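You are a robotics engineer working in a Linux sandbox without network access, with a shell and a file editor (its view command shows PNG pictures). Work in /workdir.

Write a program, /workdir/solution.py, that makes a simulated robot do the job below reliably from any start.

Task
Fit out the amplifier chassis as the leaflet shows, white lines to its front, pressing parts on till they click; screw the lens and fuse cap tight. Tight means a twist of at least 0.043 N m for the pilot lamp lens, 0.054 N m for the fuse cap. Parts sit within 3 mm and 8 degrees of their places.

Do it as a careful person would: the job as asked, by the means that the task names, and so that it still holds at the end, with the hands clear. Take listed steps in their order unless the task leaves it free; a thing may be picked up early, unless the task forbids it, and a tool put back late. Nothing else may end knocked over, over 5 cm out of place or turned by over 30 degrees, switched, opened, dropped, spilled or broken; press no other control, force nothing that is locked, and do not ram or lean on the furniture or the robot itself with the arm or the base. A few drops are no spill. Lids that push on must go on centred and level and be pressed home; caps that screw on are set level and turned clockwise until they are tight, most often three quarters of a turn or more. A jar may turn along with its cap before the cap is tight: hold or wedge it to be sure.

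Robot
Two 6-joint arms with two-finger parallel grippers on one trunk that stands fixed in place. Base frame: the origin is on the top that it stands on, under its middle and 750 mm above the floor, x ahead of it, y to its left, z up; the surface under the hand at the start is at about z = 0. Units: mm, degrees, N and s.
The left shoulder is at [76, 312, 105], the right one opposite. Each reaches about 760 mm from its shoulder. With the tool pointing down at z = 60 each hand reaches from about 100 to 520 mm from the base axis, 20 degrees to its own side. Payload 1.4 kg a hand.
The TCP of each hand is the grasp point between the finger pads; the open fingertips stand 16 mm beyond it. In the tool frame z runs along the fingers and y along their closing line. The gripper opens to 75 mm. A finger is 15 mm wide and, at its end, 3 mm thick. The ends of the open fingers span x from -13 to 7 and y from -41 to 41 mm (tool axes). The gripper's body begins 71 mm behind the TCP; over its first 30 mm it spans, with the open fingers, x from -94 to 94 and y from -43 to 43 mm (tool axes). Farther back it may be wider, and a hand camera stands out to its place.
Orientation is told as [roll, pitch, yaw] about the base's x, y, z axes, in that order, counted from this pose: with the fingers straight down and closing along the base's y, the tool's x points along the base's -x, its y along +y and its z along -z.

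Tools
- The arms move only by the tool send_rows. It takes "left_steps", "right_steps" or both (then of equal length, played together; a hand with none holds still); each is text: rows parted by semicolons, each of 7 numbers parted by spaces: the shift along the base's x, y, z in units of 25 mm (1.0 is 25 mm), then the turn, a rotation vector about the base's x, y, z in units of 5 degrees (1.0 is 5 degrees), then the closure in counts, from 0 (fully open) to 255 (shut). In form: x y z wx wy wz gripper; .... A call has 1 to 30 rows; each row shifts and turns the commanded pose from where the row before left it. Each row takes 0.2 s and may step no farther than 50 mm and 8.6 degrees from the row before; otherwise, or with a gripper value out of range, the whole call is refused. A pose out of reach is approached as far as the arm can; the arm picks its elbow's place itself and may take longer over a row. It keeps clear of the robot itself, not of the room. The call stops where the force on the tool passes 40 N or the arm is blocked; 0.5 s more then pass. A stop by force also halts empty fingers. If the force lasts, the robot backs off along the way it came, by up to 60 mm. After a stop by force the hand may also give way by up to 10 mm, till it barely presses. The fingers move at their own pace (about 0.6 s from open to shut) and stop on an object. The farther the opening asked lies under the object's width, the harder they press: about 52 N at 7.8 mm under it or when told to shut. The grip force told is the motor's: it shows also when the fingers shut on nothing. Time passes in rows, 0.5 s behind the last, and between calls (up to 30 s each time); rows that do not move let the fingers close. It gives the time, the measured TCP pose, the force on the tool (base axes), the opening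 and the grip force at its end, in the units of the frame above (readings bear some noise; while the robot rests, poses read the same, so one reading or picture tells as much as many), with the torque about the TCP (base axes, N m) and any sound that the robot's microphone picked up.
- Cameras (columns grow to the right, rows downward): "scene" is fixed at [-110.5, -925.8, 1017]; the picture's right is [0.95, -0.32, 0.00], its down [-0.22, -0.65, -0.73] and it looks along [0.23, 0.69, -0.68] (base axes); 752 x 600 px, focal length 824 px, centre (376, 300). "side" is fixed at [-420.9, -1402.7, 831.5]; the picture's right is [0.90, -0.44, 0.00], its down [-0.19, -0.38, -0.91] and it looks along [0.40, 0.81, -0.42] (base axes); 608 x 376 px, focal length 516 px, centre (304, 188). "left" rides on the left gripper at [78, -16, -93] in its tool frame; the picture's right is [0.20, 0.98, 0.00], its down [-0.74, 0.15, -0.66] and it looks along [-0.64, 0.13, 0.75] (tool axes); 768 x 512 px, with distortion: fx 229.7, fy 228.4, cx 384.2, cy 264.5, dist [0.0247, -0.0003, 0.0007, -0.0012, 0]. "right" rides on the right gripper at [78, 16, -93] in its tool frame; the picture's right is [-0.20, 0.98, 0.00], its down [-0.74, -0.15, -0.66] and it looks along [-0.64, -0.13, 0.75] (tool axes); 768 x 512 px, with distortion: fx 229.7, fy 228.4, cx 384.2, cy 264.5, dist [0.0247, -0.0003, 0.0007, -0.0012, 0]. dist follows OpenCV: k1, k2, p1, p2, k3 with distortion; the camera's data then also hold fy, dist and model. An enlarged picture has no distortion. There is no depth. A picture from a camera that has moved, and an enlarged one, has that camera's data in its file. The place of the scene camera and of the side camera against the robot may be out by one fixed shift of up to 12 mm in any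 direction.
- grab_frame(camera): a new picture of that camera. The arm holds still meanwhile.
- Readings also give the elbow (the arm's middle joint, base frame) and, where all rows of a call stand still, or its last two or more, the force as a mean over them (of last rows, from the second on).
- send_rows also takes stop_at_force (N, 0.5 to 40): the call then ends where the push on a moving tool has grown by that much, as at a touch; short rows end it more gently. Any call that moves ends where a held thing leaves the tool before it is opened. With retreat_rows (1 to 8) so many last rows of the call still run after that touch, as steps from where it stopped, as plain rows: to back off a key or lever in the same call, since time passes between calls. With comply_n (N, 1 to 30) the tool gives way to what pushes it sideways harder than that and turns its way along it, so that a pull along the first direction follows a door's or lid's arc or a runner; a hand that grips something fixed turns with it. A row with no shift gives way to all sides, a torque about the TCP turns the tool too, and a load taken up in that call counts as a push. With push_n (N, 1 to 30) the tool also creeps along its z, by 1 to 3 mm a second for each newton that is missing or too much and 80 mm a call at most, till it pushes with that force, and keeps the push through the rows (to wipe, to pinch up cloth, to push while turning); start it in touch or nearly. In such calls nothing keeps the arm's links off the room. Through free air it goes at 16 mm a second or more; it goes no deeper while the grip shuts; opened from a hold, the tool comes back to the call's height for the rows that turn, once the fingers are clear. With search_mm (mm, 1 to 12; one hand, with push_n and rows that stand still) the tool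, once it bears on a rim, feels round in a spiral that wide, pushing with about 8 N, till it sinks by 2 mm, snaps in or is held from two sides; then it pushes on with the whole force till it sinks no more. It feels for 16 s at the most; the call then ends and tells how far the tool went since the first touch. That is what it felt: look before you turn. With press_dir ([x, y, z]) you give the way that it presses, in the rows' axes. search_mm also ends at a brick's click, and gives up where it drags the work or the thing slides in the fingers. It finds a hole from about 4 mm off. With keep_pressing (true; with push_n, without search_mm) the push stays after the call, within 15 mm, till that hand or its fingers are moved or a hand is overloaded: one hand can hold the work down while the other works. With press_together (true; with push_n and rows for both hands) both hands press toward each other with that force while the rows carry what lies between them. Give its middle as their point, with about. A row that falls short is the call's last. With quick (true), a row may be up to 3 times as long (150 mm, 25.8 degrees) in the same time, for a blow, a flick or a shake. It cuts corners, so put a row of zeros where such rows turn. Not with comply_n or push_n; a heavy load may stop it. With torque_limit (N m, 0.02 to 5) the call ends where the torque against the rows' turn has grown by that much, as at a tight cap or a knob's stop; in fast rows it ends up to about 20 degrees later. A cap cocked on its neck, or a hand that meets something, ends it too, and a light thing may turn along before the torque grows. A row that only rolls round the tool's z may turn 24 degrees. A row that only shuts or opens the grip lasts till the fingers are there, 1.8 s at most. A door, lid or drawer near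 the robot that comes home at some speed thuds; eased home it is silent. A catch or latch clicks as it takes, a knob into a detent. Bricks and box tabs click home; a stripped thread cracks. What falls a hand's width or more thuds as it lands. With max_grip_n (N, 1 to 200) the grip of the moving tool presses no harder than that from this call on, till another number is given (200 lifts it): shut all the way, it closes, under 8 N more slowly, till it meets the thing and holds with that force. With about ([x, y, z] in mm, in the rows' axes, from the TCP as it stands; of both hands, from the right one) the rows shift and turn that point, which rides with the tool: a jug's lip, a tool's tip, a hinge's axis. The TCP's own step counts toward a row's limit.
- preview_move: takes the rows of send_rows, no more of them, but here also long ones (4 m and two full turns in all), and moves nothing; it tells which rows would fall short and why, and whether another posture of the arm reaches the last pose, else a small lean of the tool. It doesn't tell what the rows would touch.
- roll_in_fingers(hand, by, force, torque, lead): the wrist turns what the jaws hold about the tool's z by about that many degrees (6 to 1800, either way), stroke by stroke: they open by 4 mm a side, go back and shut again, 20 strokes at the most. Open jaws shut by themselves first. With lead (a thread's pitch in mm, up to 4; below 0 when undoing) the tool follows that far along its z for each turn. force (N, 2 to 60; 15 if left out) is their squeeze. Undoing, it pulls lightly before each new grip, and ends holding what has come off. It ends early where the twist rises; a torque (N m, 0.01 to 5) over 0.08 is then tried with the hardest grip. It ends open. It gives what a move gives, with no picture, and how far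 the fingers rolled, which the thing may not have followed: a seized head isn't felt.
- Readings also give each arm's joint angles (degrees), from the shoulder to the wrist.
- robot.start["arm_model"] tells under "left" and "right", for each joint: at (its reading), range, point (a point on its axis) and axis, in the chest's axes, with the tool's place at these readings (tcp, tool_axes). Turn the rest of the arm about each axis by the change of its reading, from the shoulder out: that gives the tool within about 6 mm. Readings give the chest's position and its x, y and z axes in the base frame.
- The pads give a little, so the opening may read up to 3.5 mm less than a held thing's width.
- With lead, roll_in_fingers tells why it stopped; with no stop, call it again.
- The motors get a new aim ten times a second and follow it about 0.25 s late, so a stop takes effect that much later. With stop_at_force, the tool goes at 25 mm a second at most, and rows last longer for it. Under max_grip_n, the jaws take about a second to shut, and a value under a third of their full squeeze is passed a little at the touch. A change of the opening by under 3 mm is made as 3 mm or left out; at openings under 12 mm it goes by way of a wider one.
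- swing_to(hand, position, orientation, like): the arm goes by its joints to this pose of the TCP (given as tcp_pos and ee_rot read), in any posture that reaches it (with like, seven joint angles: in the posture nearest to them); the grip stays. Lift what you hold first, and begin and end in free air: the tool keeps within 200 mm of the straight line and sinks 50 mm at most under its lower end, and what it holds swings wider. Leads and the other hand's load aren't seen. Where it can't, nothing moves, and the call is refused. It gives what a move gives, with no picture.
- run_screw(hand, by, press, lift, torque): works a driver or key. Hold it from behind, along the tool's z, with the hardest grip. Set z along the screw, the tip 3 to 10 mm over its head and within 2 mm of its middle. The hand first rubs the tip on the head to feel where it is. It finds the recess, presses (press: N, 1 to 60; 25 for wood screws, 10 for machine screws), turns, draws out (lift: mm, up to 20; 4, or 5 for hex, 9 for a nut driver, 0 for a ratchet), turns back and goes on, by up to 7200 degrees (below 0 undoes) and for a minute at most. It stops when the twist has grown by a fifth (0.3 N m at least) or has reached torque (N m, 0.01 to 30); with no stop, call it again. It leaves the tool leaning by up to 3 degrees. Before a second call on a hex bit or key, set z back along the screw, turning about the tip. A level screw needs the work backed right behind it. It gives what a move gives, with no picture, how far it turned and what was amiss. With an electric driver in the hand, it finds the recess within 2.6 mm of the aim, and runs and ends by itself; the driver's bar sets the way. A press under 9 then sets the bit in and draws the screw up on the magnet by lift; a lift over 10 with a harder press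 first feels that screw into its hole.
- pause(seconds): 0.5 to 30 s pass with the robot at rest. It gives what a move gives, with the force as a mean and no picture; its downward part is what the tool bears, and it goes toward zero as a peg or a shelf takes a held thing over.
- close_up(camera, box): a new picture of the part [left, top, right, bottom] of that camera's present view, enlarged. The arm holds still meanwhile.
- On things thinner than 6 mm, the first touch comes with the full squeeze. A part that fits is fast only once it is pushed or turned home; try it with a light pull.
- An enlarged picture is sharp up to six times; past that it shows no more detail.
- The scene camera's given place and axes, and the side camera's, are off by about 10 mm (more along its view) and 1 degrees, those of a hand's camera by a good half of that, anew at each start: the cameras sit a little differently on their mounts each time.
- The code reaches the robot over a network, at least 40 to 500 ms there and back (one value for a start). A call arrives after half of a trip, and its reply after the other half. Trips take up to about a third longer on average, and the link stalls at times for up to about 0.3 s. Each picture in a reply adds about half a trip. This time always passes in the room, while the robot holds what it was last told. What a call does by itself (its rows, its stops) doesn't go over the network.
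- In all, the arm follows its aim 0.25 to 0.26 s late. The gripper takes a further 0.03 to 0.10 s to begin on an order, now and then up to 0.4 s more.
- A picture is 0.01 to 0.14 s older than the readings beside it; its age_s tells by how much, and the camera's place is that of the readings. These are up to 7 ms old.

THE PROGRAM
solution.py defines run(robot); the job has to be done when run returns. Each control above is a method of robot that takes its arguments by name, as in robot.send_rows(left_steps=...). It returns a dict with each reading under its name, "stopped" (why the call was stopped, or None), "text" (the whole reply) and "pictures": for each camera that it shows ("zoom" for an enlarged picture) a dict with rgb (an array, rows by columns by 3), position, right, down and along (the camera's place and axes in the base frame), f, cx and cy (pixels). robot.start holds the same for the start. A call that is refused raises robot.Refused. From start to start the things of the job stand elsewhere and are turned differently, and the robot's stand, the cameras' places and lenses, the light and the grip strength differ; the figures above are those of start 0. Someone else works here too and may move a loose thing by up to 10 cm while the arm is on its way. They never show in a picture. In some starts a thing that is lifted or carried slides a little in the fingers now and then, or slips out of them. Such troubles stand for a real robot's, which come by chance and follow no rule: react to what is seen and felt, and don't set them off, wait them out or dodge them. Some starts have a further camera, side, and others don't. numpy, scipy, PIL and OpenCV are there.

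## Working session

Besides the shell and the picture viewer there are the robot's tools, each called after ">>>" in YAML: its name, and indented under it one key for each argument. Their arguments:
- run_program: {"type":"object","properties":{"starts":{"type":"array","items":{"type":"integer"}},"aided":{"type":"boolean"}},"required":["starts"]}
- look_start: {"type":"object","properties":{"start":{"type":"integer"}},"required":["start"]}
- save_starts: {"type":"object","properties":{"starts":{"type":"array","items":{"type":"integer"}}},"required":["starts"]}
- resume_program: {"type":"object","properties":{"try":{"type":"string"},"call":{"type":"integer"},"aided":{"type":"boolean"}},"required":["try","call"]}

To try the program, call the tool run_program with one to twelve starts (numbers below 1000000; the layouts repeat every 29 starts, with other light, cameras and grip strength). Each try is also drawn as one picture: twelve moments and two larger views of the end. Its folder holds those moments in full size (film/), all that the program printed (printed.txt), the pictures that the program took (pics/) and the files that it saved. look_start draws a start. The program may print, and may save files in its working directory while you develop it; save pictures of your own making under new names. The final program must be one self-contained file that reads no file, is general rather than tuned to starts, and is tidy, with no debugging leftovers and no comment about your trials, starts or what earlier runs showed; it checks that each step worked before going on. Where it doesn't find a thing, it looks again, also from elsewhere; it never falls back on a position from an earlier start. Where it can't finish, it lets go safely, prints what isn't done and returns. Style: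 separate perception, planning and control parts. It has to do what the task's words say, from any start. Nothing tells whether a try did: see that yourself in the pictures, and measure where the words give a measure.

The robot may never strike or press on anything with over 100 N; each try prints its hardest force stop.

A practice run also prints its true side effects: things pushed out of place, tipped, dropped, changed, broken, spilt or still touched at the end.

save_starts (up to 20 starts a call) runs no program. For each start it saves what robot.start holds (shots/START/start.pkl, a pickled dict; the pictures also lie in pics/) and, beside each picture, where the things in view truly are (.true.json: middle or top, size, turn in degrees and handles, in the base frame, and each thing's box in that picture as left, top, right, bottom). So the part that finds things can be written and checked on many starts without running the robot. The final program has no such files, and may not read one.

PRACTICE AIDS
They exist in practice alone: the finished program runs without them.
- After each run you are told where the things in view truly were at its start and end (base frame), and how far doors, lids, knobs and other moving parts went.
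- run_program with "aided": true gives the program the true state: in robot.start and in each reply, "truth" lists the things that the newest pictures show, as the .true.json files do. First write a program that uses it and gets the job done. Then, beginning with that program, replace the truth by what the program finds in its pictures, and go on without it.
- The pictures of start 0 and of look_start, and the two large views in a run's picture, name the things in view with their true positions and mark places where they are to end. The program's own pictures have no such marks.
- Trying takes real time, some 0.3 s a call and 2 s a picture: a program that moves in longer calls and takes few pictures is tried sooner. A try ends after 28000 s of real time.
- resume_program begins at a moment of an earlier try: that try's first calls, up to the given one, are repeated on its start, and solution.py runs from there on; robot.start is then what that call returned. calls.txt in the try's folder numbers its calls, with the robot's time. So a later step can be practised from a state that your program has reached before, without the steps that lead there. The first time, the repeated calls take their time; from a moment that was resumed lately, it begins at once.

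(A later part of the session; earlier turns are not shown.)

```bash
cd /workdir; cat src/c_register.py
```

```text
# ======================================================================================
# Perception: where a camera stands, from the edges of the chassis, the racks and the mat
# ======================================================================================

BRIGHTER = unit(vec(1, 1, 1))


class Edges:
    """Points on edges, each with its tangent and the change of colour across it."""

    def __init__(self, points, tangents, colours):
        self.points, self.tangents = points, unit(tangents)
        self.colours = np.broadcast_to(unit(colours), points.shape)

    def __len__(self):
        return len(self.points)

    def __getitem__(self, chosen):
        return Edges(self.points[chosen], self.tangents[chosen], self.colours[chosen])

    @staticmethod
    def joined(parts):
        return Edges(*[np.concatenate([getattr(e, name) for e in parts]) for name in ("points", "tangents", "colours")])

    @staticmethod
    def circle(centre, radius, outward, count=20):
        a = np.linspace(0, 2 * math.pi, count, endpoint=False)
        u = np.column_stack([np.cos(a), np.sin(a), 0 * a])
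        return Edges(centre + radius * u, np.cross(EZ, u), outward)

    @staticmethod
    def line(corners, rightward, spacing):
        parts = []
        for a, b in zip(corners[:-1], corners[1:]):
            count = max(1, round(norm(b - a) / spacing))
            points = a + np.outer((np.arange(count) + 0.5) / count, b - a)
            parts.append(Edges(points, np.tile(b - a, (count, 1)), rightward))
        return Edges.joined(parts)

    @staticmethod
    def rectangle(outline, z, outward, spacing):
        x0, x1, y0, y1 = outline
        corners = [vec(x, y, z) for x, y in ((x0, y0), (x1, y0), (x1, y1), (x0, y1), (x0, y0))]
        return Edges.line(corners, outward, spacing)

    def in_picture(self, view, T=None):
        """The edges' pixels and their normals there."""
        pixels = view.project(self.points, T)
        t = unit(view.project(self.points + 0.1 * self.tangents, T) - pixels)
        return pixels, np.column_stack([-t[:, 1], t[:, 0]])


def bench_edges():
    wood = vec(1, 0.7, 0.3)
    parts = [Edges.rectangle(STRIP, CHASSIS_TOP + 0.4, vec(-0.6, 1, 1), 7),
             Edges.rectangle(MAT, MAT_TOP, vec(1, 0.3, -0.8), 9),
             Edges.rectangle(BIG_RACK, BIG_RACK_TOP + 0.3, -wood, 8),
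             Edges.rectangle(SMALL_RACK, SMALL_RACK_TOP + 0.3, -wood, 7),
             Edges.rectangle(FUSE_STAND[[0, 0, 1, 1]] + (-12, 12, -12, 12), FUSE_STAND[2] + 0.3, -wood, 6),
             Edges.circle(FUSE_HOLDER + 0.3 * EZ, 3.6, BRIGHTER, 10),
             Edges.circle(FUSE_HOLDER + 0.3 * EZ, 6.7, vec(1, 0.1, 0.1), 12)]
    ends = Edges.rectangle(CHASSIS, CHASSIS_TOP + 0.4, -BRIGHTER, 8)
    parts.append(ends[np.abs(ends.tangents[:, 0]) > 0.5])
    for p in OCTAL_SOCKETS:
        parts += [Edges.circle(p + 0.3 * EZ, 10.2, vec(1, 0.6, 0.5)), Edges.circle(p + 0.3 * EZ, 16.3, vec(0, 1, 1))]
    for p in NOVAL_SOCKETS:
        parts += [Edges.circle(p + 0.3 * EZ, 6.5, BRIGHTER, 16), Edges.circle(p + 0.3 * EZ, 10.6, -BRIGHTER, 16)]
    parts += [Edges.circle(p + 0.3 * EZ, 11.0, BRIGHTER, 16) for p in BIG_HOLES]
    parts += [Edges.circle(p + 0.3 * EZ, 7.3, BRIGHTER, 14) for p in SMALL_HOLES]
    return Edges.joined(parts)


def nudged(T, change):
    """T shifted by the first three numbers and turned about its own axes by the last three."""
    return pose(T[:3, :3] @ rot(change[3:]), T[:3, 3] + change[:3])


def nudge_between(A, B):
    return np.concatenate([B[:3, 3] - A[:3, 3], cv2.Rodrigues(A[:3, :3].T @ B[:3, :3])[0].ravel() * 180 / math.pi])


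def project_nudged(view, points, changes):
    """The pixels of the points for many small changes of the camera's pose."""
    R = view.T[:3, :3] @ Rotation.from_rotvec(changes[:, 3:], degrees=True).as_matrix()
    return view.pixels_of((points - view.eye - changes[:, None, :3]) @ R)


def best_guess(score, spread, first=2000, rounds=6, draws=400):
    """The vector near zero that scores best, by drawing ever closer round the best so far.

    spread is a square root of the covariance to begin with."""
    random = np.random.default_rng(0)
    guesses = random.normal(size=(first, len(spread))) @ spread.T
    guesses[0], kept = 0, draws // 20
    for step in range(rounds + 1):
        scores = np.concatenate([score(guesses[i:i + 210]) for i in range(0, len(guesses), 210)])
        best = guesses[np.argsort(-scores)[:kept]]
        noise = random.normal(size=(draws, len(spread))) @ spread.T * 0.55 ** (step + 1)
        guesses = np.concatenate([best, best[random.integers(0, kept, draws)] + noise])
    return best[0], float(scores.max())


def slopes(view, blur):
    """The picture's relative change per pixel along its rows and its columns, as six channels."""
    smooth = view.blurred(blur) + 12.0
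    return [cv2.Sobel(smooth, -1, dx, 1 - dx) / (8 * smooth) for dx in (1, 0)]


def edge_strength(view, gradient, pixels, normals, colours):
    across = view.sample(pixels, gradient[0]) * normals[:, :1] + view.sample(pixels, gradient[1]) * normals[:, 1:]
    return np.sum(across * colours, -1) * view.inside(pixels)


def nearest_edges(view, pixels, normals, colours, reach):
    """How far along each normal the edge truly lies, and how strong it is."""
    steps = np.arange(-reach - 1.5, reach + 1.51, 0.5)
    profile = view.sample(pixels[:, None] + steps[:, None] * normals[:, None], view.blurred())
    profile = np.einsum("nkc,nc->nk", profile, colours / (profile.mean(1) + 12.0))
    slope, steps = profile[:, 2:] - profile[:, :-2], steps[1:-1]
    k = np.argmax((slope * np.exp(-0.5 * (steps / reach) ** 2))[:, 1:-1], 1) + 1
    before, peak, after = (slope[np.arange(len(k)), k + d] for d in (-1, 0, 1))
    between = np.clip(0.5 * (before - after) / np.minimum(before - 2 * peak + after, -1e-6), -1, 1)
    return steps[k] + 0.5 * between, peak * (peak >= before) * (peak >= after)


def edges_in_sight(view, edges, room):
    rise = unit(view.eye - edges.points)[:, 2]
    edges = edges[view.shows(edges.points, 4) & (rise > 0.45)]
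    return edges[~room.hides(view.eye, edges.points)] if len(edges) else edges


def search_colours(view, spread):
    """Moves the camera to where the red strip and the blue mat fit the picture best."""
    grid = np.stack(np.meshgrid(np.arange(10.0, view.width, 13), np.arange(4.0, 200, 7)), -1).reshape(-1, 2)
    r, g, b = np.log(view.sample(grid, view.blurred()) + 8.0).T
    red, blue = np.clip((r - g - 0.35) * 4, -1, 1), np.clip((b - r - 0.22) * 5, -1, 1)
    rays = view.rays(grid) @ view.T[:3, :3]

    def score(changes):
        d = rays @ (view.T[:3, :3] @ Rotation.from_rotvec(changes[:, 3:], degrees=True).as_matrix()).transpose(0, 2, 1)
        eye = view.eye + changes[:, None, :3]

        def hits(outline, z):
            p = eye + d * ((z - eye[..., 2:]) / np.minimum(d[..., 2:], -0.05))
            return (p[..., 0] > outline[0]) & (p[..., 0] < outline[1]) & (p[..., 1] > outline[2]) & (p[..., 1] < outline[3])

        mat = hits(MAT, MAT_TOP) & ~hits(CHASSIS, CHASSIS_TOP) & ~hits(CHASSIS, MAT_TOP)
        mat &= ~hits(BIG_RACK, BIG_RACK_TOP) & ~hits(SMALL_RACK, SMALL_RACK_TOP)
        return (2 * hits(STRIP, CHASSIS_TOP) @ red + mat @ blue) / len(grid)

    view.T = nudged(view.T, best_guess(score, spread, 3000, 7)[0])


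def search_edges(view, edges, spread):
    """Moves the camera to where the edges fit the picture best."""
    gradient, normals = slopes(view, 1.8), edges.in_picture(view)[1]

    def score(changes):
        strength = edge_strength(view, gradient, project_nudged(view, edges.points, changes), normals, edges.colours)
        return np.tanh(strength / 0.08).mean(1)

    view.T = nudged(view.T, best_guess(score, spread)[0])


def fit_edges(view, edges, covariance, reaches):
    """Refines the camera's pose, starting from one with this covariance.

    Gives the information that the picture holds about the pose, and the share of edges that fit."""
    start, change, prior = view.T, np.zeros(6), np.linalg.inv(covariance)
    for reach in reaches:
        pixels, normals = edges.in_picture(view)
        offset, strength = nearest_edges(view, pixels, normals, edges.colours, reach)
        J = np.sum((project_nudged(view, edges.points, 0.01 * np.eye(6)) - pixels) * normals, -1).T / 0.01
        step = np.zeros(6)
        for _ in range(6):
            weight = (strength > 0.06) / (1 + ((offset - J @ step) / (reach / 5)) ** 2) / 0.7 ** 2
            information = J.T @ (J * weight[:, None])
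            step = np.linalg.solve(information + prior, J.T @ (weight * offset) - prior @ change)
        change += step
        view.T = nudged(start, change)
    return information, float(np.mean((strength > 0.06) & (np.abs(offset - J @ step) < 0.8)))


# ======================================================================================
# Perception: where each hand truly is. The joints' zeros, their sag, the arm's foot and the
# camera's mount are all a little off; pictures of the bench and of the fingertips tell how.
# ======================================================================================

CAMERA_AT = vec(78.0, 0.0, -93.0)
FINGERTIP = vec(7.0, 1.8, 15.0)
FINGER_OUTLINE = np.array([(-4, 0, 12.4), (-1.6, 0, 13.9), (6, 0, 14), (7.3, 0.6, 14.3), FINGERTIP, (7, 3, 14),
                           (7, 3.5, 11.8), (7, 4.4, 7), (7, 5.5, -0.3), (7, 6.3, -4.7)])


class Shot:
    """What is known of a hand picture: the joints, and the lens's pose on the tool as told."""

    def __init__(self, joints, play, lens):
        self.joints, self.play, self.lens = joints, play, lens
        self.T = self.weight = None


class ArmModel:
    """Takes joint readings to the true poses of the tool and its camera in the bench frame."""

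    ZERO, SAG, PLAY, FOOT, MOUNT = slice(0, 6), slice(6, 12), 12, slice(13, 19), slice(19, 25)
    SPREAD = vec(2, 2, 2, 2.5, 2.5, 4, 0.01, 0.15, 0.2, 0.5, 0.8, 0.8, 0.15, 40, 100, 5, 0.8, 0.8, 3, 4, 4, 4, 0.6, 0.6, 0.6)
    SCATTER = np.diag(vec(0.3, 0.3, 0.3, 0.08, 0.08, 0.08) ** 2)

    def __init__(self, kinematics, bench):
        self.kinematics, self.bench = kinematics, bench
        self.x, self.covariance = np.zeros(len(self.SPREAD)), np.diag(self.SPREAD ** 2)
        self.prior, self.pull = np.diag(self.SPREAD ** -2.0), np.zeros(len(self.SPREAD))
        self.shots, self.tips = [], []

    def _foot(self, x):
        base = self.kinematics.base
        return pose(rot(x[self.FOOT][3:]), base - self.bench + x[self.FOOT][:3]) @ pose(p=-base)

    def _mount(self, x):
        return nudged(pose(p=CAMERA_AT), x[self.MOUNT]) @ pose(p=-CAMERA_AT)

    def _errors(self, q, play, x):
        errors = x[self.ZERO] + x[self.SAG] * self.kinematics.loads(q)
        errors[0] -= x[self.PLAY] * play
        return errors

    def chain(self, q, play=0.0, x=None):
        x = self.x if x is None else x
        points, T = self.kinematics.chain(q + self._errors(q, play, x))
        foot = self._foot(x)
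        return apply(foot, points), foot @ T

    def tool(self, q, play=0.0):
        return self.chain(q, play)[1]

    def joints(self, T, play=0.0):
        """The readings at which the tool truly has this pose; not a number out of reach."""
        q = self.kinematics.inverse(inv(self._foot(self.x)) @ T)
        return q if np.isnan(q).any() else q - self._errors(q - self.x[self.ZERO], play, self.x)

    def rough_joints(self, poses):
        """The readings for many poses at once, leaving out the sag."""
        return self.kinematics.inverse(inv(self._foot(self.x)) @ poses) - self.x[self.ZERO]

    def on_bench(self, point):
        """A point of the robot's base frame in the bench frame."""
        return apply(self._foot(self.x), point)

    def lens(self, shot):
        """The true pose of a picture's lens in the tool frame."""
        return self._mount(self.x) @ shot.lens

    def camera(self, shot, x=None):
        x = self.x if x is None else x
        return self.chain(shot.joints, shot.play, x)[1] @ self._mount(x) @ shot.lens

    def doubt(self, shot):
        """The covariance of the camera's pose as it is reckoned from the joints."""
        T = self.camera(shot)
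        J = np.array([nudge_between(T, self.camera(shot, self.x + 0.01 * e)) for e in np.eye(len(self.x))]).T / 0.01
        return J @ self.covariance @ J.T + self.SCATTER

    def learn_view(self, shot, T, information):
        shot.T = T
        shot.weight = np.linalg.cholesky(np.linalg.inv(np.linalg.inv(information + 1e-4 * np.eye(6)) + self.SCATTER)).T
        if len(self.shots) >= 6:
            self._fold(self.shots.pop(0))
        self.shots.append(shot)
        self._fit()

    def learn_tips(self, lens, directions, points):
        """Takes the directions, in the lens's axes, in which these points of the tool were seen."""
        self.tips = [(lens, d, p) for d, p in zip(directions, points)]
        self._fit()

    def _misfit(self, x, shots, tips):
        parts = [s.weight @ nudge_between(s.T, self.camera(s, x)) for s in shots]
        for lens, direction, point in tips:
            parts.append((unit(apply(inv(self._mount(x) @ lens), point)) - direction) / 0.0015)
        return np.concatenate(parts)

    def _linearised(self, shots, tips):
        misfit = self._misfit(self.x, shots, tips)
        return misfit, np.array([self._misfit(self.x + 0.01 * e, shots, tips) - misfit for e in np.eye(len(self.x))]).T / 0.01

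    def _fold(self, shot):
        """Keeps what an old picture told, at half its weight, without keeping the picture."""
        misfit, J = self._linearised([shot], [])
        weight = 0.5 / np.sqrt(1 + (misfit / 2) ** 2)
        self.prior = self.prior + J.T @ (J * weight[:, None])
        self.pull = self.pull + J.T @ (weight * (J @ self.x - misfit))

    def _fit(self):
        for _ in range(4):
            misfit, J = self._linearised(self.shots, self.tips)
            step = np.zeros(len(self.x))
            for _ in range(5):
                weight = 1 / np.sqrt(1 + ((misfit + J @ step) / 2) ** 2)
                self.covariance = np.linalg.inv(J.T @ (J * weight[:, None]) + self.prior)
                step = -self.covariance @ (J.T @ (weight * misfit) + self.prior @ self.x - self.pull)
            self.x = self.x + step
            if np.abs(step / self.SPREAD).max() < 0.25:
                break


def locate_camera(model, shot, view, edges, room):
    """Finds the camera's pose from the bench's edges and lets the arm's model learn from it."""
    doubt = model.doubt(shot)
    view.T = model.camera(shot)
    if math.sqrt(doubt[1, 1]) > 30:
        search_colours(view, np.linalg.cholesky(doubt))
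        doubt = np.diag(vec(3, 3, 4, 1, 1, 1) ** 2)
    seen = edges_in_sight(view, edges, room)
    fewest = 20 if np.trace(doubt) < 6 else 40
    if len(seen) < fewest:
        return False
    middle = seen.points.mean(0)[None]
    sway = project_nudged(view, middle, np.linalg.cholesky(doubt).T) - view.project(middle)
    if norm(sway) > 2.0:
        search_edges(view, seen, 1.5 * np.linalg.cholesky(doubt))
        seen = edges_in_sight(view, edges, room)
    information, share = fit_edges(view, seen, 25 * doubt, (4, 3, 2, 2))
    if share < 0.45 or share * len(seen) < fewest:
        view.T = model.camera(shot)
        return False
    model.learn_view(shot, view.T, information)
    view.T = model.camera(shot)
    fit_edges(view, seen, 4 * model.SCATTER, (2, 2))
    return True


def locate_leaflet(views):
    """The leaflet's pose, from the outlines of the dark pictures along its foot; None if they do not show."""
    outlines = [np.array([(0, y, z) for y, z in corners + corners[:1]], float) for corners in LEAFLET_PICTURES]
    edges = Edges.joined([Edges.line(outline, BRIGHTER, 11) for outline in outlines])
    points = edges.points + 3.5 * np.cross(edges.tangents, EX) * vec(1, -1)[:, None, None]
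    images = [np.log(view.blurred(1.5).mean(-1) + 12) for view in views]

    def score(changes):
        placed_points = np.array([apply(leaflet_pose(*(LEAFLET_GUESS + change)), points) for change in changes])
        total, count = 0.0, len(edges) / 2
        for view, image in zip(views, images):
            light, seen = view.sample(view.project(placed_points), image), view.shows(placed_points).all(1)
            total, count = total + np.sum(np.tanh(2.5 * (light[:, 0] - light[:, 1])) * seen, 1), count + seen.sum(1)
        return total / count

    change, fit = best_guess(score, np.diag(vec(28, 20, 3)), 3000, 6, 300)
    return leaflet_pose(*(LEAFLET_GUESS + change)) if fit > 0.4 else None


def place_again(model, view, edges, room):
    """Places an earlier picture by what the arm's model has learnt since."""
    view.T = model.camera(view.shot)
    if view.placed:
        fit_edges(view, edges_in_sight(view, edges, room), 4 * model.SCATTER, (2, 2))


def locate_fingertips(model, views, gap):
    """Finds the open fingers' outlines in pictures that share one lens, and lets the model learn from them."""
    view, shot = views[0], views[0].shot
    gradients = [slopes(v, 1.2) for v in views]
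    outlines = [(FINGER_OUTLINE + EY * gap / 2) * (1, side, 1) for side in (1, -1)]
    fingers = [Edges.line(outline[::-side], BRIGHTER, 0.7) for outline, side in zip(outlines, (1, -1))]

    def score(edges, T, shifts):
        pixels, normals = edges.in_picture(view, T)
        strength = np.array([edge_strength(view, g, pixels + shifts[:, None], normals, edges.colours) for g in gradients])
        return np.sqrt(np.maximum(np.tanh(strength / 0.08).mean(0), 0) + 0.01).mean(1)

    for reach in (80, 6):
        T, steps = model.lens(shot), np.arange(-reach, reach + 1, 2.0)
        shifts = np.stack(np.meshgrid(steps, steps), -1).reshape(-1, 2)
        maps = [np.array([score(edges, T, row) for row in np.split(shifts, len(steps))]) for edges in fingers]
        middle = shifts[np.argmax(sum(ndimage.maximum_filter(m, (9, 15)) for m in maps) + 0.1 * sum(maps))]
        near = np.all(np.abs(shifts - middle) <= (15, 9), 1)
        directions = []
        for edges, outline, fits in zip(fingers, outlines, maps):
            rough = shifts[np.argmax(fits.ravel() * near)]
            fine, fit = best_guess(lambda s: score(edges, T, rough + s), 1.5 * np.eye(2), 200, 2)
            if fit < 0.5:
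                return False
            directions.append(view.rays(view.project(outline[4], T) + rough + fine) @ view.T[:3, :3])
        model.learn_tips(shot.lens, directions, [outline[4] for outline in outlines])
    return True
```

```bash
cd /workdir; cat dev/t99.py; cat dev/rv.py; cat dev/t72.py; cat exp/h.py; cat dev/ed.py
```

```text
exec(open('/workdir/dev/rv.py').read())
st=pickle.load(open('shots/0/start.pkl','rb'))
K={a:Kinematics(st['arm_model'][a],st['chest position']) for a in('left','right')}
for r,s in [(33,x) for x in (279,308,284,291,295,299,305,306,307,316,312,296)]:
    V=load(r,s)
    for a in('left','right'):
        ds=[d for d in V.values() if d['arm']==a]
        P=np.array([d['shot']['lens'][:3,3] for d in ds]); R=np.array([K[a].forward(d['shot']['joints'])[:3,:3] for d in ds])
        A=np.concatenate([np.tile(np.eye(3),(len(P),1,1)),R.transpose(0,2,1)],2).reshape(-1,6)
        x=np.linalg.lstsq(A,P.ravel(),rcond=None)[0]; res=(P.ravel()-A@x).reshape(-1,3); e=np.linalg.norm(res,axis=1)
        print(s,a[0],len(P),'sd before',P.std(0),'fit',x,'res',res.std(0),'worst',e.max().round(1),ds[e.argmax()]['n'])
exec(open('/workdir/dev/lib.py').read())
KN={k.name:k for k in KINDS}
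def rundir(r,s): return f'/workdir/runs/{r:03d}_start{s}'
@functools.lru_cache(maxsize=2)
def load(r,s):
    f=open(rundir(r,s)+'/views.pkl','rb'); V={}
    while True:
        try: d=pickle.load(f)
        except (EOFError,pickle.UnpicklingError): break
        if d['tag']=='result': V[d['n']]['result']=Part(KN[d['kind']],d['T'])
        else: d['start']=s; V[d['n']]=d
    return V
def parts_of(d):
    P=[]
    for n,T,l,f in d['parts']:
        p=Part(KN[n],T); p.line_seen,p.fitted=l,f; P.append(p)
    return P
def scan_from(d,without='same'):
    v=thaw(d); P=parts_of(d); w=d['without'] if without=='same' else without
    fy=300*(1 if d['arm']=='left' else -1)-CY[d['start']%29]
    room=Room(floors()+fixtures()+furniture()+[leaflet_solid(leaflet_pose(150,20,0)),block((-251,-147,fy-118,fy+118),35),post(vec(-199,fy,130),58)]+[so for i,p in enumerate(P) if i!=w and not (callable(w) and w(p)) for so in p.solids()])
    return Scan(v,room,norm(v.eye-d['target']))
def truths(d): return [dict(t,p=vec(*t['centre'])-(259.0,CY[d['start']%29],0)) for t in d['truth'] if 'centre' in t]
def label(im,s,c=(0,255,255)): cv2.putText(im,str(s),(2,12),0,0.42,c); return im
def sheet(ims,cols,path):
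    h,w=ims[0].shape[:2]; ims=[cv2.resize(i,(w,h)) for i in ims]; ims+= [np.zeros_like(ims[0])]*(-len(ims)%cols)
    cv2.imwrite(path,np.vstack([np.hstack(ims[i:i+cols]) for i in range(0,len(ims),cols)]))
R27=[147,148,149,152,153,155,156,157,159,163,164,165]
exec(open('/workdir/dev/rv.py').read())
r,s=int(sys.argv[1]),int(sys.argv[2]); V=load(r,s); ims=[]
for n in map(int,sys.argv[3:]):
    d=V[n]; v=thaw(d); im=gain(bgr(v))
    for p in parts_of(d): draw_solids(im,v,p.solids(),(0,255,0))
    if 'result' in d: draw_solids(im,v,d['result'].solids(),(255,0,255))
    for t in truths(d): dots(im,v.project(t['p'][None]),(0,0,255)); px=v.project(t['p'][None])[0]; cv2.putText(im,t['name'][:8],(int(np.clip(px[0],-99,2000)),int(np.clip(px[1],-99,2000))),0,0.35,(0,255,255))
    ims.append(label(im,f'{s} #{n} eye {v.eye.round()}'))
sheet(ims,min(2,len(ims)),'v/a.png')

# ---------------------------------------------------------------- development harness
import resource, pickle, time, builtins, traceback, os
np.set_printoptions(precision=1,suppress=True,linewidth=190)
_out=open('log.txt','w'); _pk=open('views.pkl','wb')
START=int(os.getcwd().split('start')[-1]) if 'start' in os.getcwd() else 0
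CYS={0:100,1:200,2:100,3:200,4:200,5:200,6:200,7:50,8:100,9:200,10:100,11:150,12:200,13:200,14:150,15:50,16:100,17:100,18:150,19:200,20:200,21:200,22:200,23:150,24:100,25:100,26:100,27:50,28:150}
NAMES={POWER:'power',RECTIFIER:'rect',CAPACITOR:'filter',PREAMP:'preamp',SHIELD:'tube sh',FUSE:'mains',LENS:'pilot',CAP:'fuse cap',BLACK_KNOB:'ampl',RED_KNOB:'ampl'}
class H: t=0; calls=0; truth=[]; n=0; job=None; loud=False; t0=time.time()
def log(*a): builtins.print(f'{H.calls:4d} {H.t:5.0f}',*[re.sub(' +',' ',str(x)).replace('[ ','[') if isinstance(x,np.ndarray) else x for x in a],file=_out,flush=True)
def print(*a):
    log('PRINT',*a)
    if a[0].startswith(('LEFT','Stopped')): builtins.print(*a)
def usage(): r=resource.getrusage(0); return f'cpu {r.ru_utime+r.ru_stime:.0f} mem {r.ru_maxrss//1024} real {time.time()-H.t0:.0f}'
class Spy:
    def __init__(s,robot): s.robot=robot; s.start=robot.start; s.Refused=robot.Refused
    def __getattr__(s,n):
        f=getattr(s.robot,n)
        def g(**k):
            H.calls+=1
            try: r=f(**k)
            except s.Refused as e: log('   REFUSED',str(e)[:300]); raise
            H.t=r.get('t',H.t)
            if r.get('truth'): H.truth=r['truth']
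            if n not in('grab_frame','close_up'):
                x=' | '.join(l for l in r['text'].split('\n') if not l.startswith(('left_','right_','chest','t:','truth')) and l.strip() and "joints allow" not in l and not l.startswith("head pan") and not l.startswith('stops so far'))
                if x: log('   >',x[:260])
            return r
        return g
def true_of(part):
    ts=[(vec(*t['centre'])-(259.0,CYS[START%29],0),t) for t in H.truth if t['name'].startswith(NAMES[part.kind]) and 'centre' in t]
    if not ts: return None
    p,t=min(ts,key=lambda x:norm(x[0]-part.middle)); return p,t['yaw']-90,t['tilt']
def tell(part):
    s=f"{part.kind.name[:9]} {re.sub(' +',' ',str(part.middle))} t{part.tilt:.1f}"+(f" l{heading(part.T[:3,0]):.0f}{'' if part.line_seen else '?'}" if part.kind.line else ''); t=true_of(part)
    if t and norm(t[0]-part.middle)<25: s+=f" | err {re.sub(' +',' ',str(part.middle-t[0]))} t{t[2]}"+(f" dl{wrap(heading(part.T[:3,0])-t[1]):.0f}" if part.kind.line and t[2]<30 else '')
    return s
def keep(view,tag,**more):
    d={k:v for k,v in view.__dict__.items() if k!='rgb'}; H.n+=1
    d.update(more,tag=tag,n=H.n,call=H.calls,shot=dict(view.shot.__dict__),truth=H.truth,jpg=cv2.imencode('.jpg',view.rgb[...,::-1],[cv2.IMWRITE_JPEG_QUALITY,95])[1],
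             parts=[(p.kind.name,p.T.copy(),p.line_seen,p.fitted) for p in H.job.cell.parts])
    pickle.dump(d,_pk); _pk.flush(); return f'#{H.n}'
class _P(pickle.Pickler):
    def persistent_id(s,o):
        if isinstance(o,Spy): return 'robot'
        if isinstance(o,Kind): return 'kind:'+o.name
        if isinstance(o,Ground): return 'ground'
        if isinstance(o,type) and globals().get(o.__name__) is o and o.__module__==Spy.__module__: return o.__name__
class _U(pickle.Unpickler):
    def persistent_load(s,n):
        if n.startswith('kind:'): return next(k for k in KINDS if k.name==n[5:])
        return s.spy if n=='robot' else Ground() if n=='ground' else globals()[n]
def checkpoint(): _P(open(f'ck_{H.calls}.pkl','wb')).dump((H.calls,H.job))
def restore(robot,path):
    u=_U(open(path,'rb')); u.spy=Spy(robot); H.calls,H.job=u.load(); H.job.cell.__dict__.setdefault('mirages',[])
    for p in H.job.cell.parts: p.__dict__.setdefault('doubts',0); p.__dict__.setdefault('nudges',[])
    return H.job
def hook(owner,name):
    def deco(f):
        old=owner[name] if isinstance(owner,dict) else getattr(owner,name)
        def new(*a,**k): return f(old,*a,**k)
        owner.__setitem__(name,new) if isinstance(owner,dict) else setattr(owner,name,new)
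    return deco
def st(arm):
    r=arm.reply; T=arm.tool; A=arm.aimed
    s=f"F{vec(*r[arm.name+'_force'])} Mz{r[arm.name+'_moment'][2]:.2f} gap{arm.gap:.1f} g{r[arm.name+'_gripper_force']:.0f} aim{A[:3,3]-T[:3,3]}"
    return re.sub(' +',' ',(f"foot{arm.part.T[:3,3]} t{arm.part.tilt:.1f} " if arm.part else f"tcp{T[:3,3]} ")+s).replace('[ ','[')
G=globals()
@hook(Cell,'scan_of')
def _(old,cell,arm,whole,view,target,without=None):
    s=old(cell,arm,whole,view,target,without); s.tag=keep(view,'scan',arm=arm.name,target=target,placed=whole.placed,without=next((i for i,p in enumerate(cell.parts) if p is without),None))
    s.tag+=('' if whole.placed else ' unplaced')+f' cam{norm(whole.eye-arm.model.camera(whole.shot)[:3,3]):.1f}'; return s
@hook(Cell,'overview')
def _(old,cell,arm):
    T=arm.tool; v=old(cell,arm); d=arm.tool[:3,3]-T[:3,3]
    if norm(d)>1.5 and not cell.unseen[arm.name]: log('   model moved',d)
    return v
@hook(G,'find_again')
def _(old,part,scan,ground,others):
    m=part.middle; r=old(part,scan,ground,others); log('  again',scan.tag,r,f'moved {norm(part.middle-m):.1f} like {likeness(part,[scan]):.2f}',tell(part)); pickle.dump(dict(tag='result',n=H.n,kind=part.kind.name,T=part.T),_pk); return r
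@hook(G,'find_in_hand')
def _(old,part,tool,scan):
    m=part.middle; r=old(part,tool,scan); log('  inhand',scan.tag,'SLID' if r else '','by',part.middle-m,f'like {likeness(part,[scan]):.2f}',tell(part)); pickle.dump(dict(tag='result',n=H.n,kind=part.kind.name,T=part.T),_pk); return r
@hook(G,'find_in_place')
def _(old,part,scans):
    r=old(part,scans); log('  inplace',scans[0].tag,r,f'like {likeness(part,scans):.2f}',tell(part)); pickle.dump(dict(tag='result',n=H.n,kind=part.kind.name,T=part.T),_pk); return r
@hook(Cell,'survey')
def _(old,cell,arm):
    n=len(cell.parts); old(cell,arm); log('SURVEY',arm.name,arm.model.x[:6],'leaflet',None if cell.leaflet is None else vec(*cell.leaflet[:2,3],heading(cell.leaflet[:3,0])),'missing',{k.name:c for k,c in cell.missing().items() if c and (k in LAID_OUT[arm.name] or k is FUSE)},usage())
    for p in cell.parts[n:]: log('    ',tell(p),f'sc{p.score:.0f}')
@hook(Cell,'search')
def _(old,cell,kind,near,*a,**k):
    log(' SEARCH',kind.name,near); before=list(cell.parts); r=old(cell,kind,near,*a,**k); log(' searched',r,[tell(p) for p in cell.parts if p not in before]); return r
@hook(Job,'fill')
def _(old,job,seat):
    checkpoint(); log('SEAT',seat.name,seat.kind.name,usage()); old(job,seat)
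@hook(Job,'take')
def _(old,job,m,tool): old(job,m,tool); log('  taken',st(m.arm))
@hook(Job,'nudge')
def _(old,job,m,tool):
    H.loud=True
    try: old(job,m,tool)
    finally: H.loud=False
@hook(Job,'approach')
def _(old,job,m):
    tool=m.part.T@m.grip; log(' TAKE',m.arm.name,'SEAT' if m.seated else 'park' if m.stroke is None else 'ROLL',f"c{m.cost:.1f}",m.part.middle,f"t{m.part.tilt:.0f} lean{angle_between(m.grip[:3,2],-EZ):.0f} h{m.grip[2,3]:.0f} gap{m.gap:.0f} tool{angle_between(tool[:3,2],-EZ):.0f}>{angle_between((m.place@m.grip)[:3,2],-EZ):.0f} to",m.place[:3,3],f't{angle_between(m.place[:3,2],EZ):.0f}')
    r=old(job,m)
    if r is None: log('  replan')
    return r
@hook(Arm,'grip')
def _(old,arm,part,force):
    T=arm.tool; old(arm,part,force); log('  grip moved',arm.tool[:3,3]-T[:3,3],st(arm))
@hook(Arm,'release')
def _(old,arm,gap,gently=False):
    T=arm.tool; s=st(arm); old(arm,gap,gently); log('  release',s,'moved',arm.tool[:3,3]-T[:3,3])
@hook(Arm,'press')
def _(old,arm,q,force): r=old(arm,q,force); log('  press',force,st(arm),'CLICK' if arm.clicked else ''); return r
@hook(Arm,'close_in')
def _(old,arm,T,*a):
    n=H.calls; r=old(arm,T,*a); d=(inv(T)@arm.tool)[:3,3]
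    if not r or norm(d)>1.5: log('    close_in',r,H.calls-n,d,st(arm))
    return r
@hook(Cell,'get_clear')
def _(old,cell,arm):
    T=arm.tool; old(cell,arm); log('   get_clear',arm.name,arm.tool[:3,3]-T[:3,3])
@hook(Arm,'twist')
def _(old,arm,poses,torque):
    T=arm.tool; r=old(arm,poses,torque); log('  twist',f'{len(poses)*6} got {-heading((arm.tool@inv(T))[:3,0])%360:.0f}',r,st(arm)); return r
@hook(Arm,'glide')
def _(old,arm,*poses,**k):
    old(arm,*poses,**k)
    if H.loud: log('    glide',len(poses),st(arm))
@hook(Arm,'settle')
def _(old,arm,T,*a):
    d=pose_gap(arm.tool,T); n=H.calls; loud,H.loud=H.loud,False; old(arm,T,*a); H.loud=loud; e=pose_gap(arm.tool,T)
    if max(e)>1.2 or H.loud: log(f'    settle {d[0]:.1f}/{d[1]:.1f} > {e[0]:.1f}/{e[1]:.1f} in {H.calls-n}')
@hook(Arm,'rub')
def _(old,arm,poses,force): old(arm,poses,force); log('    rub',force,st(arm))
for _n in('slip_past','touch_down','is_stuck','is_caught'):
    @hook(Job,_n)
    def _(old,job,*a,_n=_n):
        loud,H.loud=H.loud,True
        try: r=old(job,*a)
        finally: H.loud=loud
        log('  '+_n,r); return r
@hook(Job,'sweep')
def _(old,*a): r=old(*a); log('  sweep',r); return r
@hook(Cell,'travel')
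def _(old,cell,arm,goal,gap=None):
    t=H.t; old(cell,arm,goal,gap); d=pose_gap(arm.tool,arm.model.tool(goal))
    if d[0]>5 or H.t-t>14: log(f'   travel off {d[0]:.1f}/{d[1]:.1f} {H.t-t:.0f}s',arm.q,goal)
SUBSETS=None
def run(robot):
    cv2.setNumThreads(1); job=H.job=Job(Spy(robot))
    try:
        if SUBSETS: job.seats=[job.seats[i] for i in SUBSETS[START//29%len(SUBSETS)]]
        try: job.run()
        except (Setback,GiveUp) as reason: print(f"Stopped: {reason}.")
        job.finish(); print('LEFT',[s.name for s in job.seats],usage())
    except Exception: log(traceback.format_exc()); builtins.print('EXC')
def sub(path, old, new, count=1):
    s=open(path).read(); assert s.count(old)>=1, (path, old)
    if count==1: assert s.count(old)==1, ('many',path,old)
    open(path,'w').write(s.replace(old,new))
def between(path, a, b, new):
    s=open(path).read(); i=s.index(a); j=s.index(b,i) if b else len(s)
    open(path,'w').write(s[:i]+new+s[j:])
A1,A2,A3,B,C,D,E,F,G,H,I,J=['/workdir/src/'+n+'.py' for n in 'a1_geometry a2_bench a3_parts b_view c_register d_scan e_find f_paths g_moves h_arm i_cell j_job'.split()]
HH='/workdir/exp/h.py'
```

```bash
cd /workdir; awk '$1>=440 && $1<=560' runs/033_start308/log.txt | cut -c1-200 | head -90; timeout 120 python dev/t72.py 033 308 67 68 69 70 71 72
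```

```text
 441   747   grip moved [0.1 -0.1 -0.3] foot[-96.6 -246.7 8.7] t0.0 F[-0.1 0.8 0.1] Mz0.05 gap25.0 g53 aim[0.2 -0.1 0.6]
 442   749   taken foot[-96.5 -244.6 28. ] t0.7 F[-0.7 1.5 -0.8] Mz0.06 gap25.0 g53 aim[-0.5 -1.7 5.6]
 445   756   inhand #65 cam0.1  by [1.2 0.2 -0.2] like 0.48 shield [ -2.2 110.7 157.3] t0.9 | err [-0.2 -0.3 0.3] t0
 449   761     glide 1 foot[-2.4 113.1 105.9] t0.2 F[0. -0.8 -0.6] Mz0.00 gap25.0 g53 aim[-0.6 0. -0.9]
 449   761   slip_past True
 450   765     glide 1 foot[-3.3 112.2 67.6] t0.5 F[-0.6 -0.9 7.3] Mz-0.02 gap25.0 g53 aim[0.6 0.8 -7.3]
 451   772     rub 1.5 foot[-2.9 112.3 62.7] t0.3 F[1.1 0.4 0.5] Mz-0.04 gap25.0 g53 aim[-3.4 0.5 -2.5]
 451   772   slip_past True
 452   773   press 12 foot[-2.7 112.4 60.7] t0.1 F[1.5 0.1 9.1] Mz0.03 gap25.0 g54 aim[-7. 0.1 -11.9] 
 453   774    > heard: snap
 453   774   press 20 foot[-2.8 111.6 59.3] t0.1 F[0. 0.1 18.3] Mz0.00 gap25.0 g53 aim[-11.7 0.5 -21.5] CLICK
 455   777   release foot[-2.5 112.1 60. ] t0.4 F[0.7 2.3 0.3] Mz-0.05 gap25.0 g53 aim[-0.3 1.1 -0.5] moved [-0.9 0.1 -0.4]
 458   779   inplace #66 cam0.2 True like 0.94 shield [ -3. 113. 91.] t0.0 | err [0. 0. 0.] t0
 458   779 SEAT preamp tube 3 shield cpu 86 mem 337 real 1692
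 458   779  TAKE right park c23.3 [108.1 -457. 16.7] t83 lean50 h53 gap26 tool36>50 to [-95. -245. 9.] t0
 462   788   again #67 unplaced cam0.0 True moved 4.9 like 0.52 shield [ 109.2 -457. 11.8] t90.0 | err [-0.8 2. -1.2] t90
 462   788   replan
 462   788  TAKE right park c25.3 [109.2 -457. 11.8] t90 lean57 h59 gap26 tool33>57 to [-35. -260. 9.] t0
 464   792    model moved [0.2 -1.5 -0.6]
 465   792   again #68 cam0.5 True moved 3.5 like 0.51 shield [ 109.8 -460.3 12.8] t90.0 | err [-0.2 -1.3 -0.2] t90
 469   798     settle 1.9/0.3 > 1.5/0.4 in 1
 469   798     close_in True 3 [0.1 -1.4 0.6] tcp[96.5 -484.2 22.1] F[0. 0.6 -0.1] Mz-0.05 gap37.8 g0 aim[1. -0.9 0.4]
 470   799   grip moved [3.4 -1.2 0.1] foot[123.5 -431.9 12.8] t90.0 F[0. 0.8 -1. ] Mz0.01 gap24.1 g53 aim[-2.4 0.3 0.3]
 471   802   taken foot[123.6 -417.5 35.1] t89.9 F[0.2 -0.8 -1.8] Mz-0.01 gap24.1 g52 aim[1.8 -3.3 3.1]
 475   812   inhand #69 unplaced cam0.0  by [3.5 0.8 -1. ] like 0.52 shield [ -30.9 -261.9 55.2] t1.2 | err [0.1 3.1 1.2] t177
 476   814     glide 1 foot[-33.7 -259.8 10.5] t0.4 F[0.1 0. -0.2] Mz-0.02 gap24.1 g53 aim[-1. -0.3 -1.6]
 477   816     glide 1 foot[-33.3 -259.9 10.1] t0.4 F[-0.3 -1.9 3.5] Mz0.04 gap24.1 g53 aim[-1.3 -0.3 -5.2]
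 478   817     glide 1 foot[-33.9 -260.2 10.4] t0.4 F[-0.9 -0.8 0.4] Mz0.00 gap24.1 g53 aim[-0.8 0.1 -0.6]
 478   817   touch_down None
 480   819   release foot[-33.9 -260.2 10.4] t0.4 F[-0.9 -0.8 0.4] Mz0.00 gap24.1 g53 aim[-0.8 0.1 -0.6] moved [-0.4 0.9 -0.5]
 481   821  TAKE left SEAT c6.6 [-34.1 -260.1 41.9] t0 lean12 h37 gap26 tool12>12 to [-3. 61. 59.5] t0
 485   833   again #70 cam0.3 True moved 3.1 like 0.75 shield [ -33.7 -262.6 40.1] t180.0 | err [-0.7 -0.6 -0.9] t180
 485   833   replan
 485   833  TAKE left park c46.6 [-33.7 -262.6 40.1] t180 lean120 h7 gap26 tool60>30 to [-52.7 309.3 22.1] t90
 488   840   again #71 unplaced cam0.0 True moved 7.8 like 0.47 shield [ -29.7 -269.2 41.4] t0.0 | err [ 3.3 -7.2 0.4] t180
 488   840   replan
 488   840  TAKE left SEAT c7.6 [-29.7 -269.2 41.4] t0 lean12 h37 gap26 tool12>12 to [-3. 61. 59.5] t0
 491   845   again #72 cam0.3 True moved 7.3 like 0.83 shield [ -32.2 -262.4 40.1] t180.0 | err [ 0.8 -0.4 -0.9] t180
 491   845   replan
 491   845  TAKE left park c47.7 [-32.2 -262.4 40.1] t180 lean120 h7 gap26 tool60>30 to [-52.7 354.3 22.1] t90
 494   853   again #73 unplaced cam0.0 True moved 1.5 like 0.45 shield [ -33.4 -263.1 40.9] t0.0 | err [-0.4 -1.1 -0.1] t180
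 494   853   replan
 494   853  TAKE left SEAT c7.4 [-33.4 -263.1 40.9] t0 lean12 h37 gap26 tool12>12 to [-3. 61. 59.5] t0
 497   858   again #74 cam0.2 True moved 1.7 like 0.90 shield [ -32.5 -262.1 39.8] t180.0 | err [ 0.5 -0.1 -1.2] t180
 497   858   replan
 497   858  TAKE left park c48.8 [-32.5 -262.1 39.8] t180 lean120 h7 gap26 tool60>30 to [-52.7 309.3 22.1] t90
 500   865   again #75 unplaced cam0.0 True moved 2.2 like 0.48 shield [ -33. -264. 40.8] t0.0 | err [ 0. -2. -0.2] t180
 500   865   replan
 500   865  TAKE left SEAT c7.7 [-33. -264. 40.8] t0 lean12 h44 gap26 tool12>12 to [-3. 61. 59.5] t0
 503   871   again #76 cam0.8 True moved 1.9 like 0.88 shield [ -33. -262.1 40.2] t180.0 | err [ 0. -0.1 -0.8] t180
 503   871   replan
 503   871  TAKE left park c48.4 [-33. -262.1 40.2] t180 lean120 h14 gap26 tool60>30 to [-52.7 309.3 22.1] t90
 506   880   again #77 unplaced cam0.0 True moved 1.2 like 0.70 shield [ -33.6 -262.6 41.1] t0.0 | err [-0.6 -0.6 0.1] t180
 506   880   replan
 506   880  TAKE left SEAT c7.1 [-33.6 -262.6 41.1] t0 lean12 h44 gap26 tool12>12 to [-3. 61. 59.5] t0
 509   885   again #78 cam0.4 True moved 1.1 like 0.84 shield [ -33.2 -262.2 40.2] t180.0 | err [-0.2 -0.2 -0.8] t180
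 509   885   replan
 509   885  TAKE left park c49.0 [-33.2 -262.2 40.2] t180 lean120 h7 gap26 tool60>30 to [-52.7 309.3 22.1] t90
 512   894   again #79 unplaced cam0.0 True moved 1.4 like 0.78 shield [ -32.9 -263.2 41.2] t0.0 | err [ 0.1 -1.2 0.2] t180
 512   894   replan
 512   894  TAKE left SEAT c7.1 [-32.9 -263.2 41.2] t0 lean12 h44 gap26 tool12>12 to [-3. 61. 59.5] t0
 515   900   again #80 cam0.8 True moved 1.2 like 0.75 shield [ -33.3 -262.4 40.4] t180.0 | err [-0.3 -0.4 -0.6] t180
 515   900   replan
 515   900  TAKE left park c50.4 [-33.3 -262.4 40.4] t180 lean120 h7 gap26 tool60>30 to [-52.7 399.3 22.1] t90
 518   906   again #81 unplaced cam0.0 False moved 0.0 like 0.24 shield [ -33.3 -262.4 40.4] t180.0 | err [-0.3 -0.4 -0.6] t180
 518   906  SEARCH shield [-33.3 -262.4 40.4]
 522   918  searched True ['shield [ -33.2 -262.2 41. ] t0.0 | err [-0.2 -0.2 0. ] t180']
 522   918   replan
 522   918  TAKE left SEAT c8.1 [-33.2 -262.2 41. ] t0 lean12 h44 gap26 tool12>12 to [-3. 61. 59.5] t0
 526   930   again #83 cam0.4 True moved 0.8 like 0.80 shield [ -33.2 -262.3 40.3] t180.0 | err [-0.2 -0.3 -0.7] t180
 526   930   replan
 526   930  TAKE left park c50.7 [-33.2 -262.3 40.3] t180 lean120 h7 gap26 tool60>30 to [-52.7 354.3 22.1] t90
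 529   936   again #84 unplaced cam0.0 True moved 2.4 like 0.47 shield [ -33.2 -264.7 40.8] t0.0 | err [-0.2 -2.7 -0.2] t180
 529   936   replan
 529   936  TAKE left SEAT c7.5 [-33.2 -264.7 40.8] t0 lean12 h37 gap26 tool12>12 to [-3. 61. 59.5] t0
 532   941   again #85 cam0.8 True moved 2.7 like 0.90 shield [ -33.1 -262. 40.3] t180.0 | err [-0.1 -0. -0.7] t180
 532   941   replan
 532   941  TAKE left park c50.0 [-33.1 -262. 40.3] t180 lean120 h7 gap26 tool60>30 to [-52.7 309.3 22.1] t90
 535   949   again #86 unplaced cam0.0 True moved 1.9 like 0.77 shield [ -32.5 -263.4 41.3] t0.0 | err [ 0.5 -1.4 0.3] t180
 535   949   replan
 535   949  TAKE left SEAT c7.7 [-32.5 -263.4 41.3] t0 lean12 h37 gap26 tool12>12 to [-3. 61. 59.5] t0
 538   954   again #87 cam0.5 True moved 2.1 like 0.94 shield [ -32.7 -261.9 39.9] t180.0 | err [ 0.3 0.1 -1.1] t180
 538   954   replan
 538   954  TAKE left park c49.4 [-32.7 -261.9 39.9] t180 lean120 h7 gap26 tool60>30 to [-52.7 309.3 22.1] t90
 541   961   again #88 unplaced cam0.0 True moved 2.0 like 0.46 shield [ -34. -263.3 40.7] t0.0 | err [-1. -1.3 -0.3] t180
 541   961   replan
 541   961  TAKE left SEAT c7.8 [-34. -263.3 40.7] t0 lean12 h51 gap26 tool12>12 to [-3. 61. 59.5] t0
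 544   966   again #89 cam0.4 True moved 1.6 like 0.88 shield [ -33. -262.3 39.9] t180.0 | err [ 0. -0.3 -1.1] t180
 544   966   replan
 544   966  TAKE left park c49.0 [-33. -262.3 39.9] t180 lean120 h14 gap26 tool60>30 to [-52.7 354.3 22.1] t90
```

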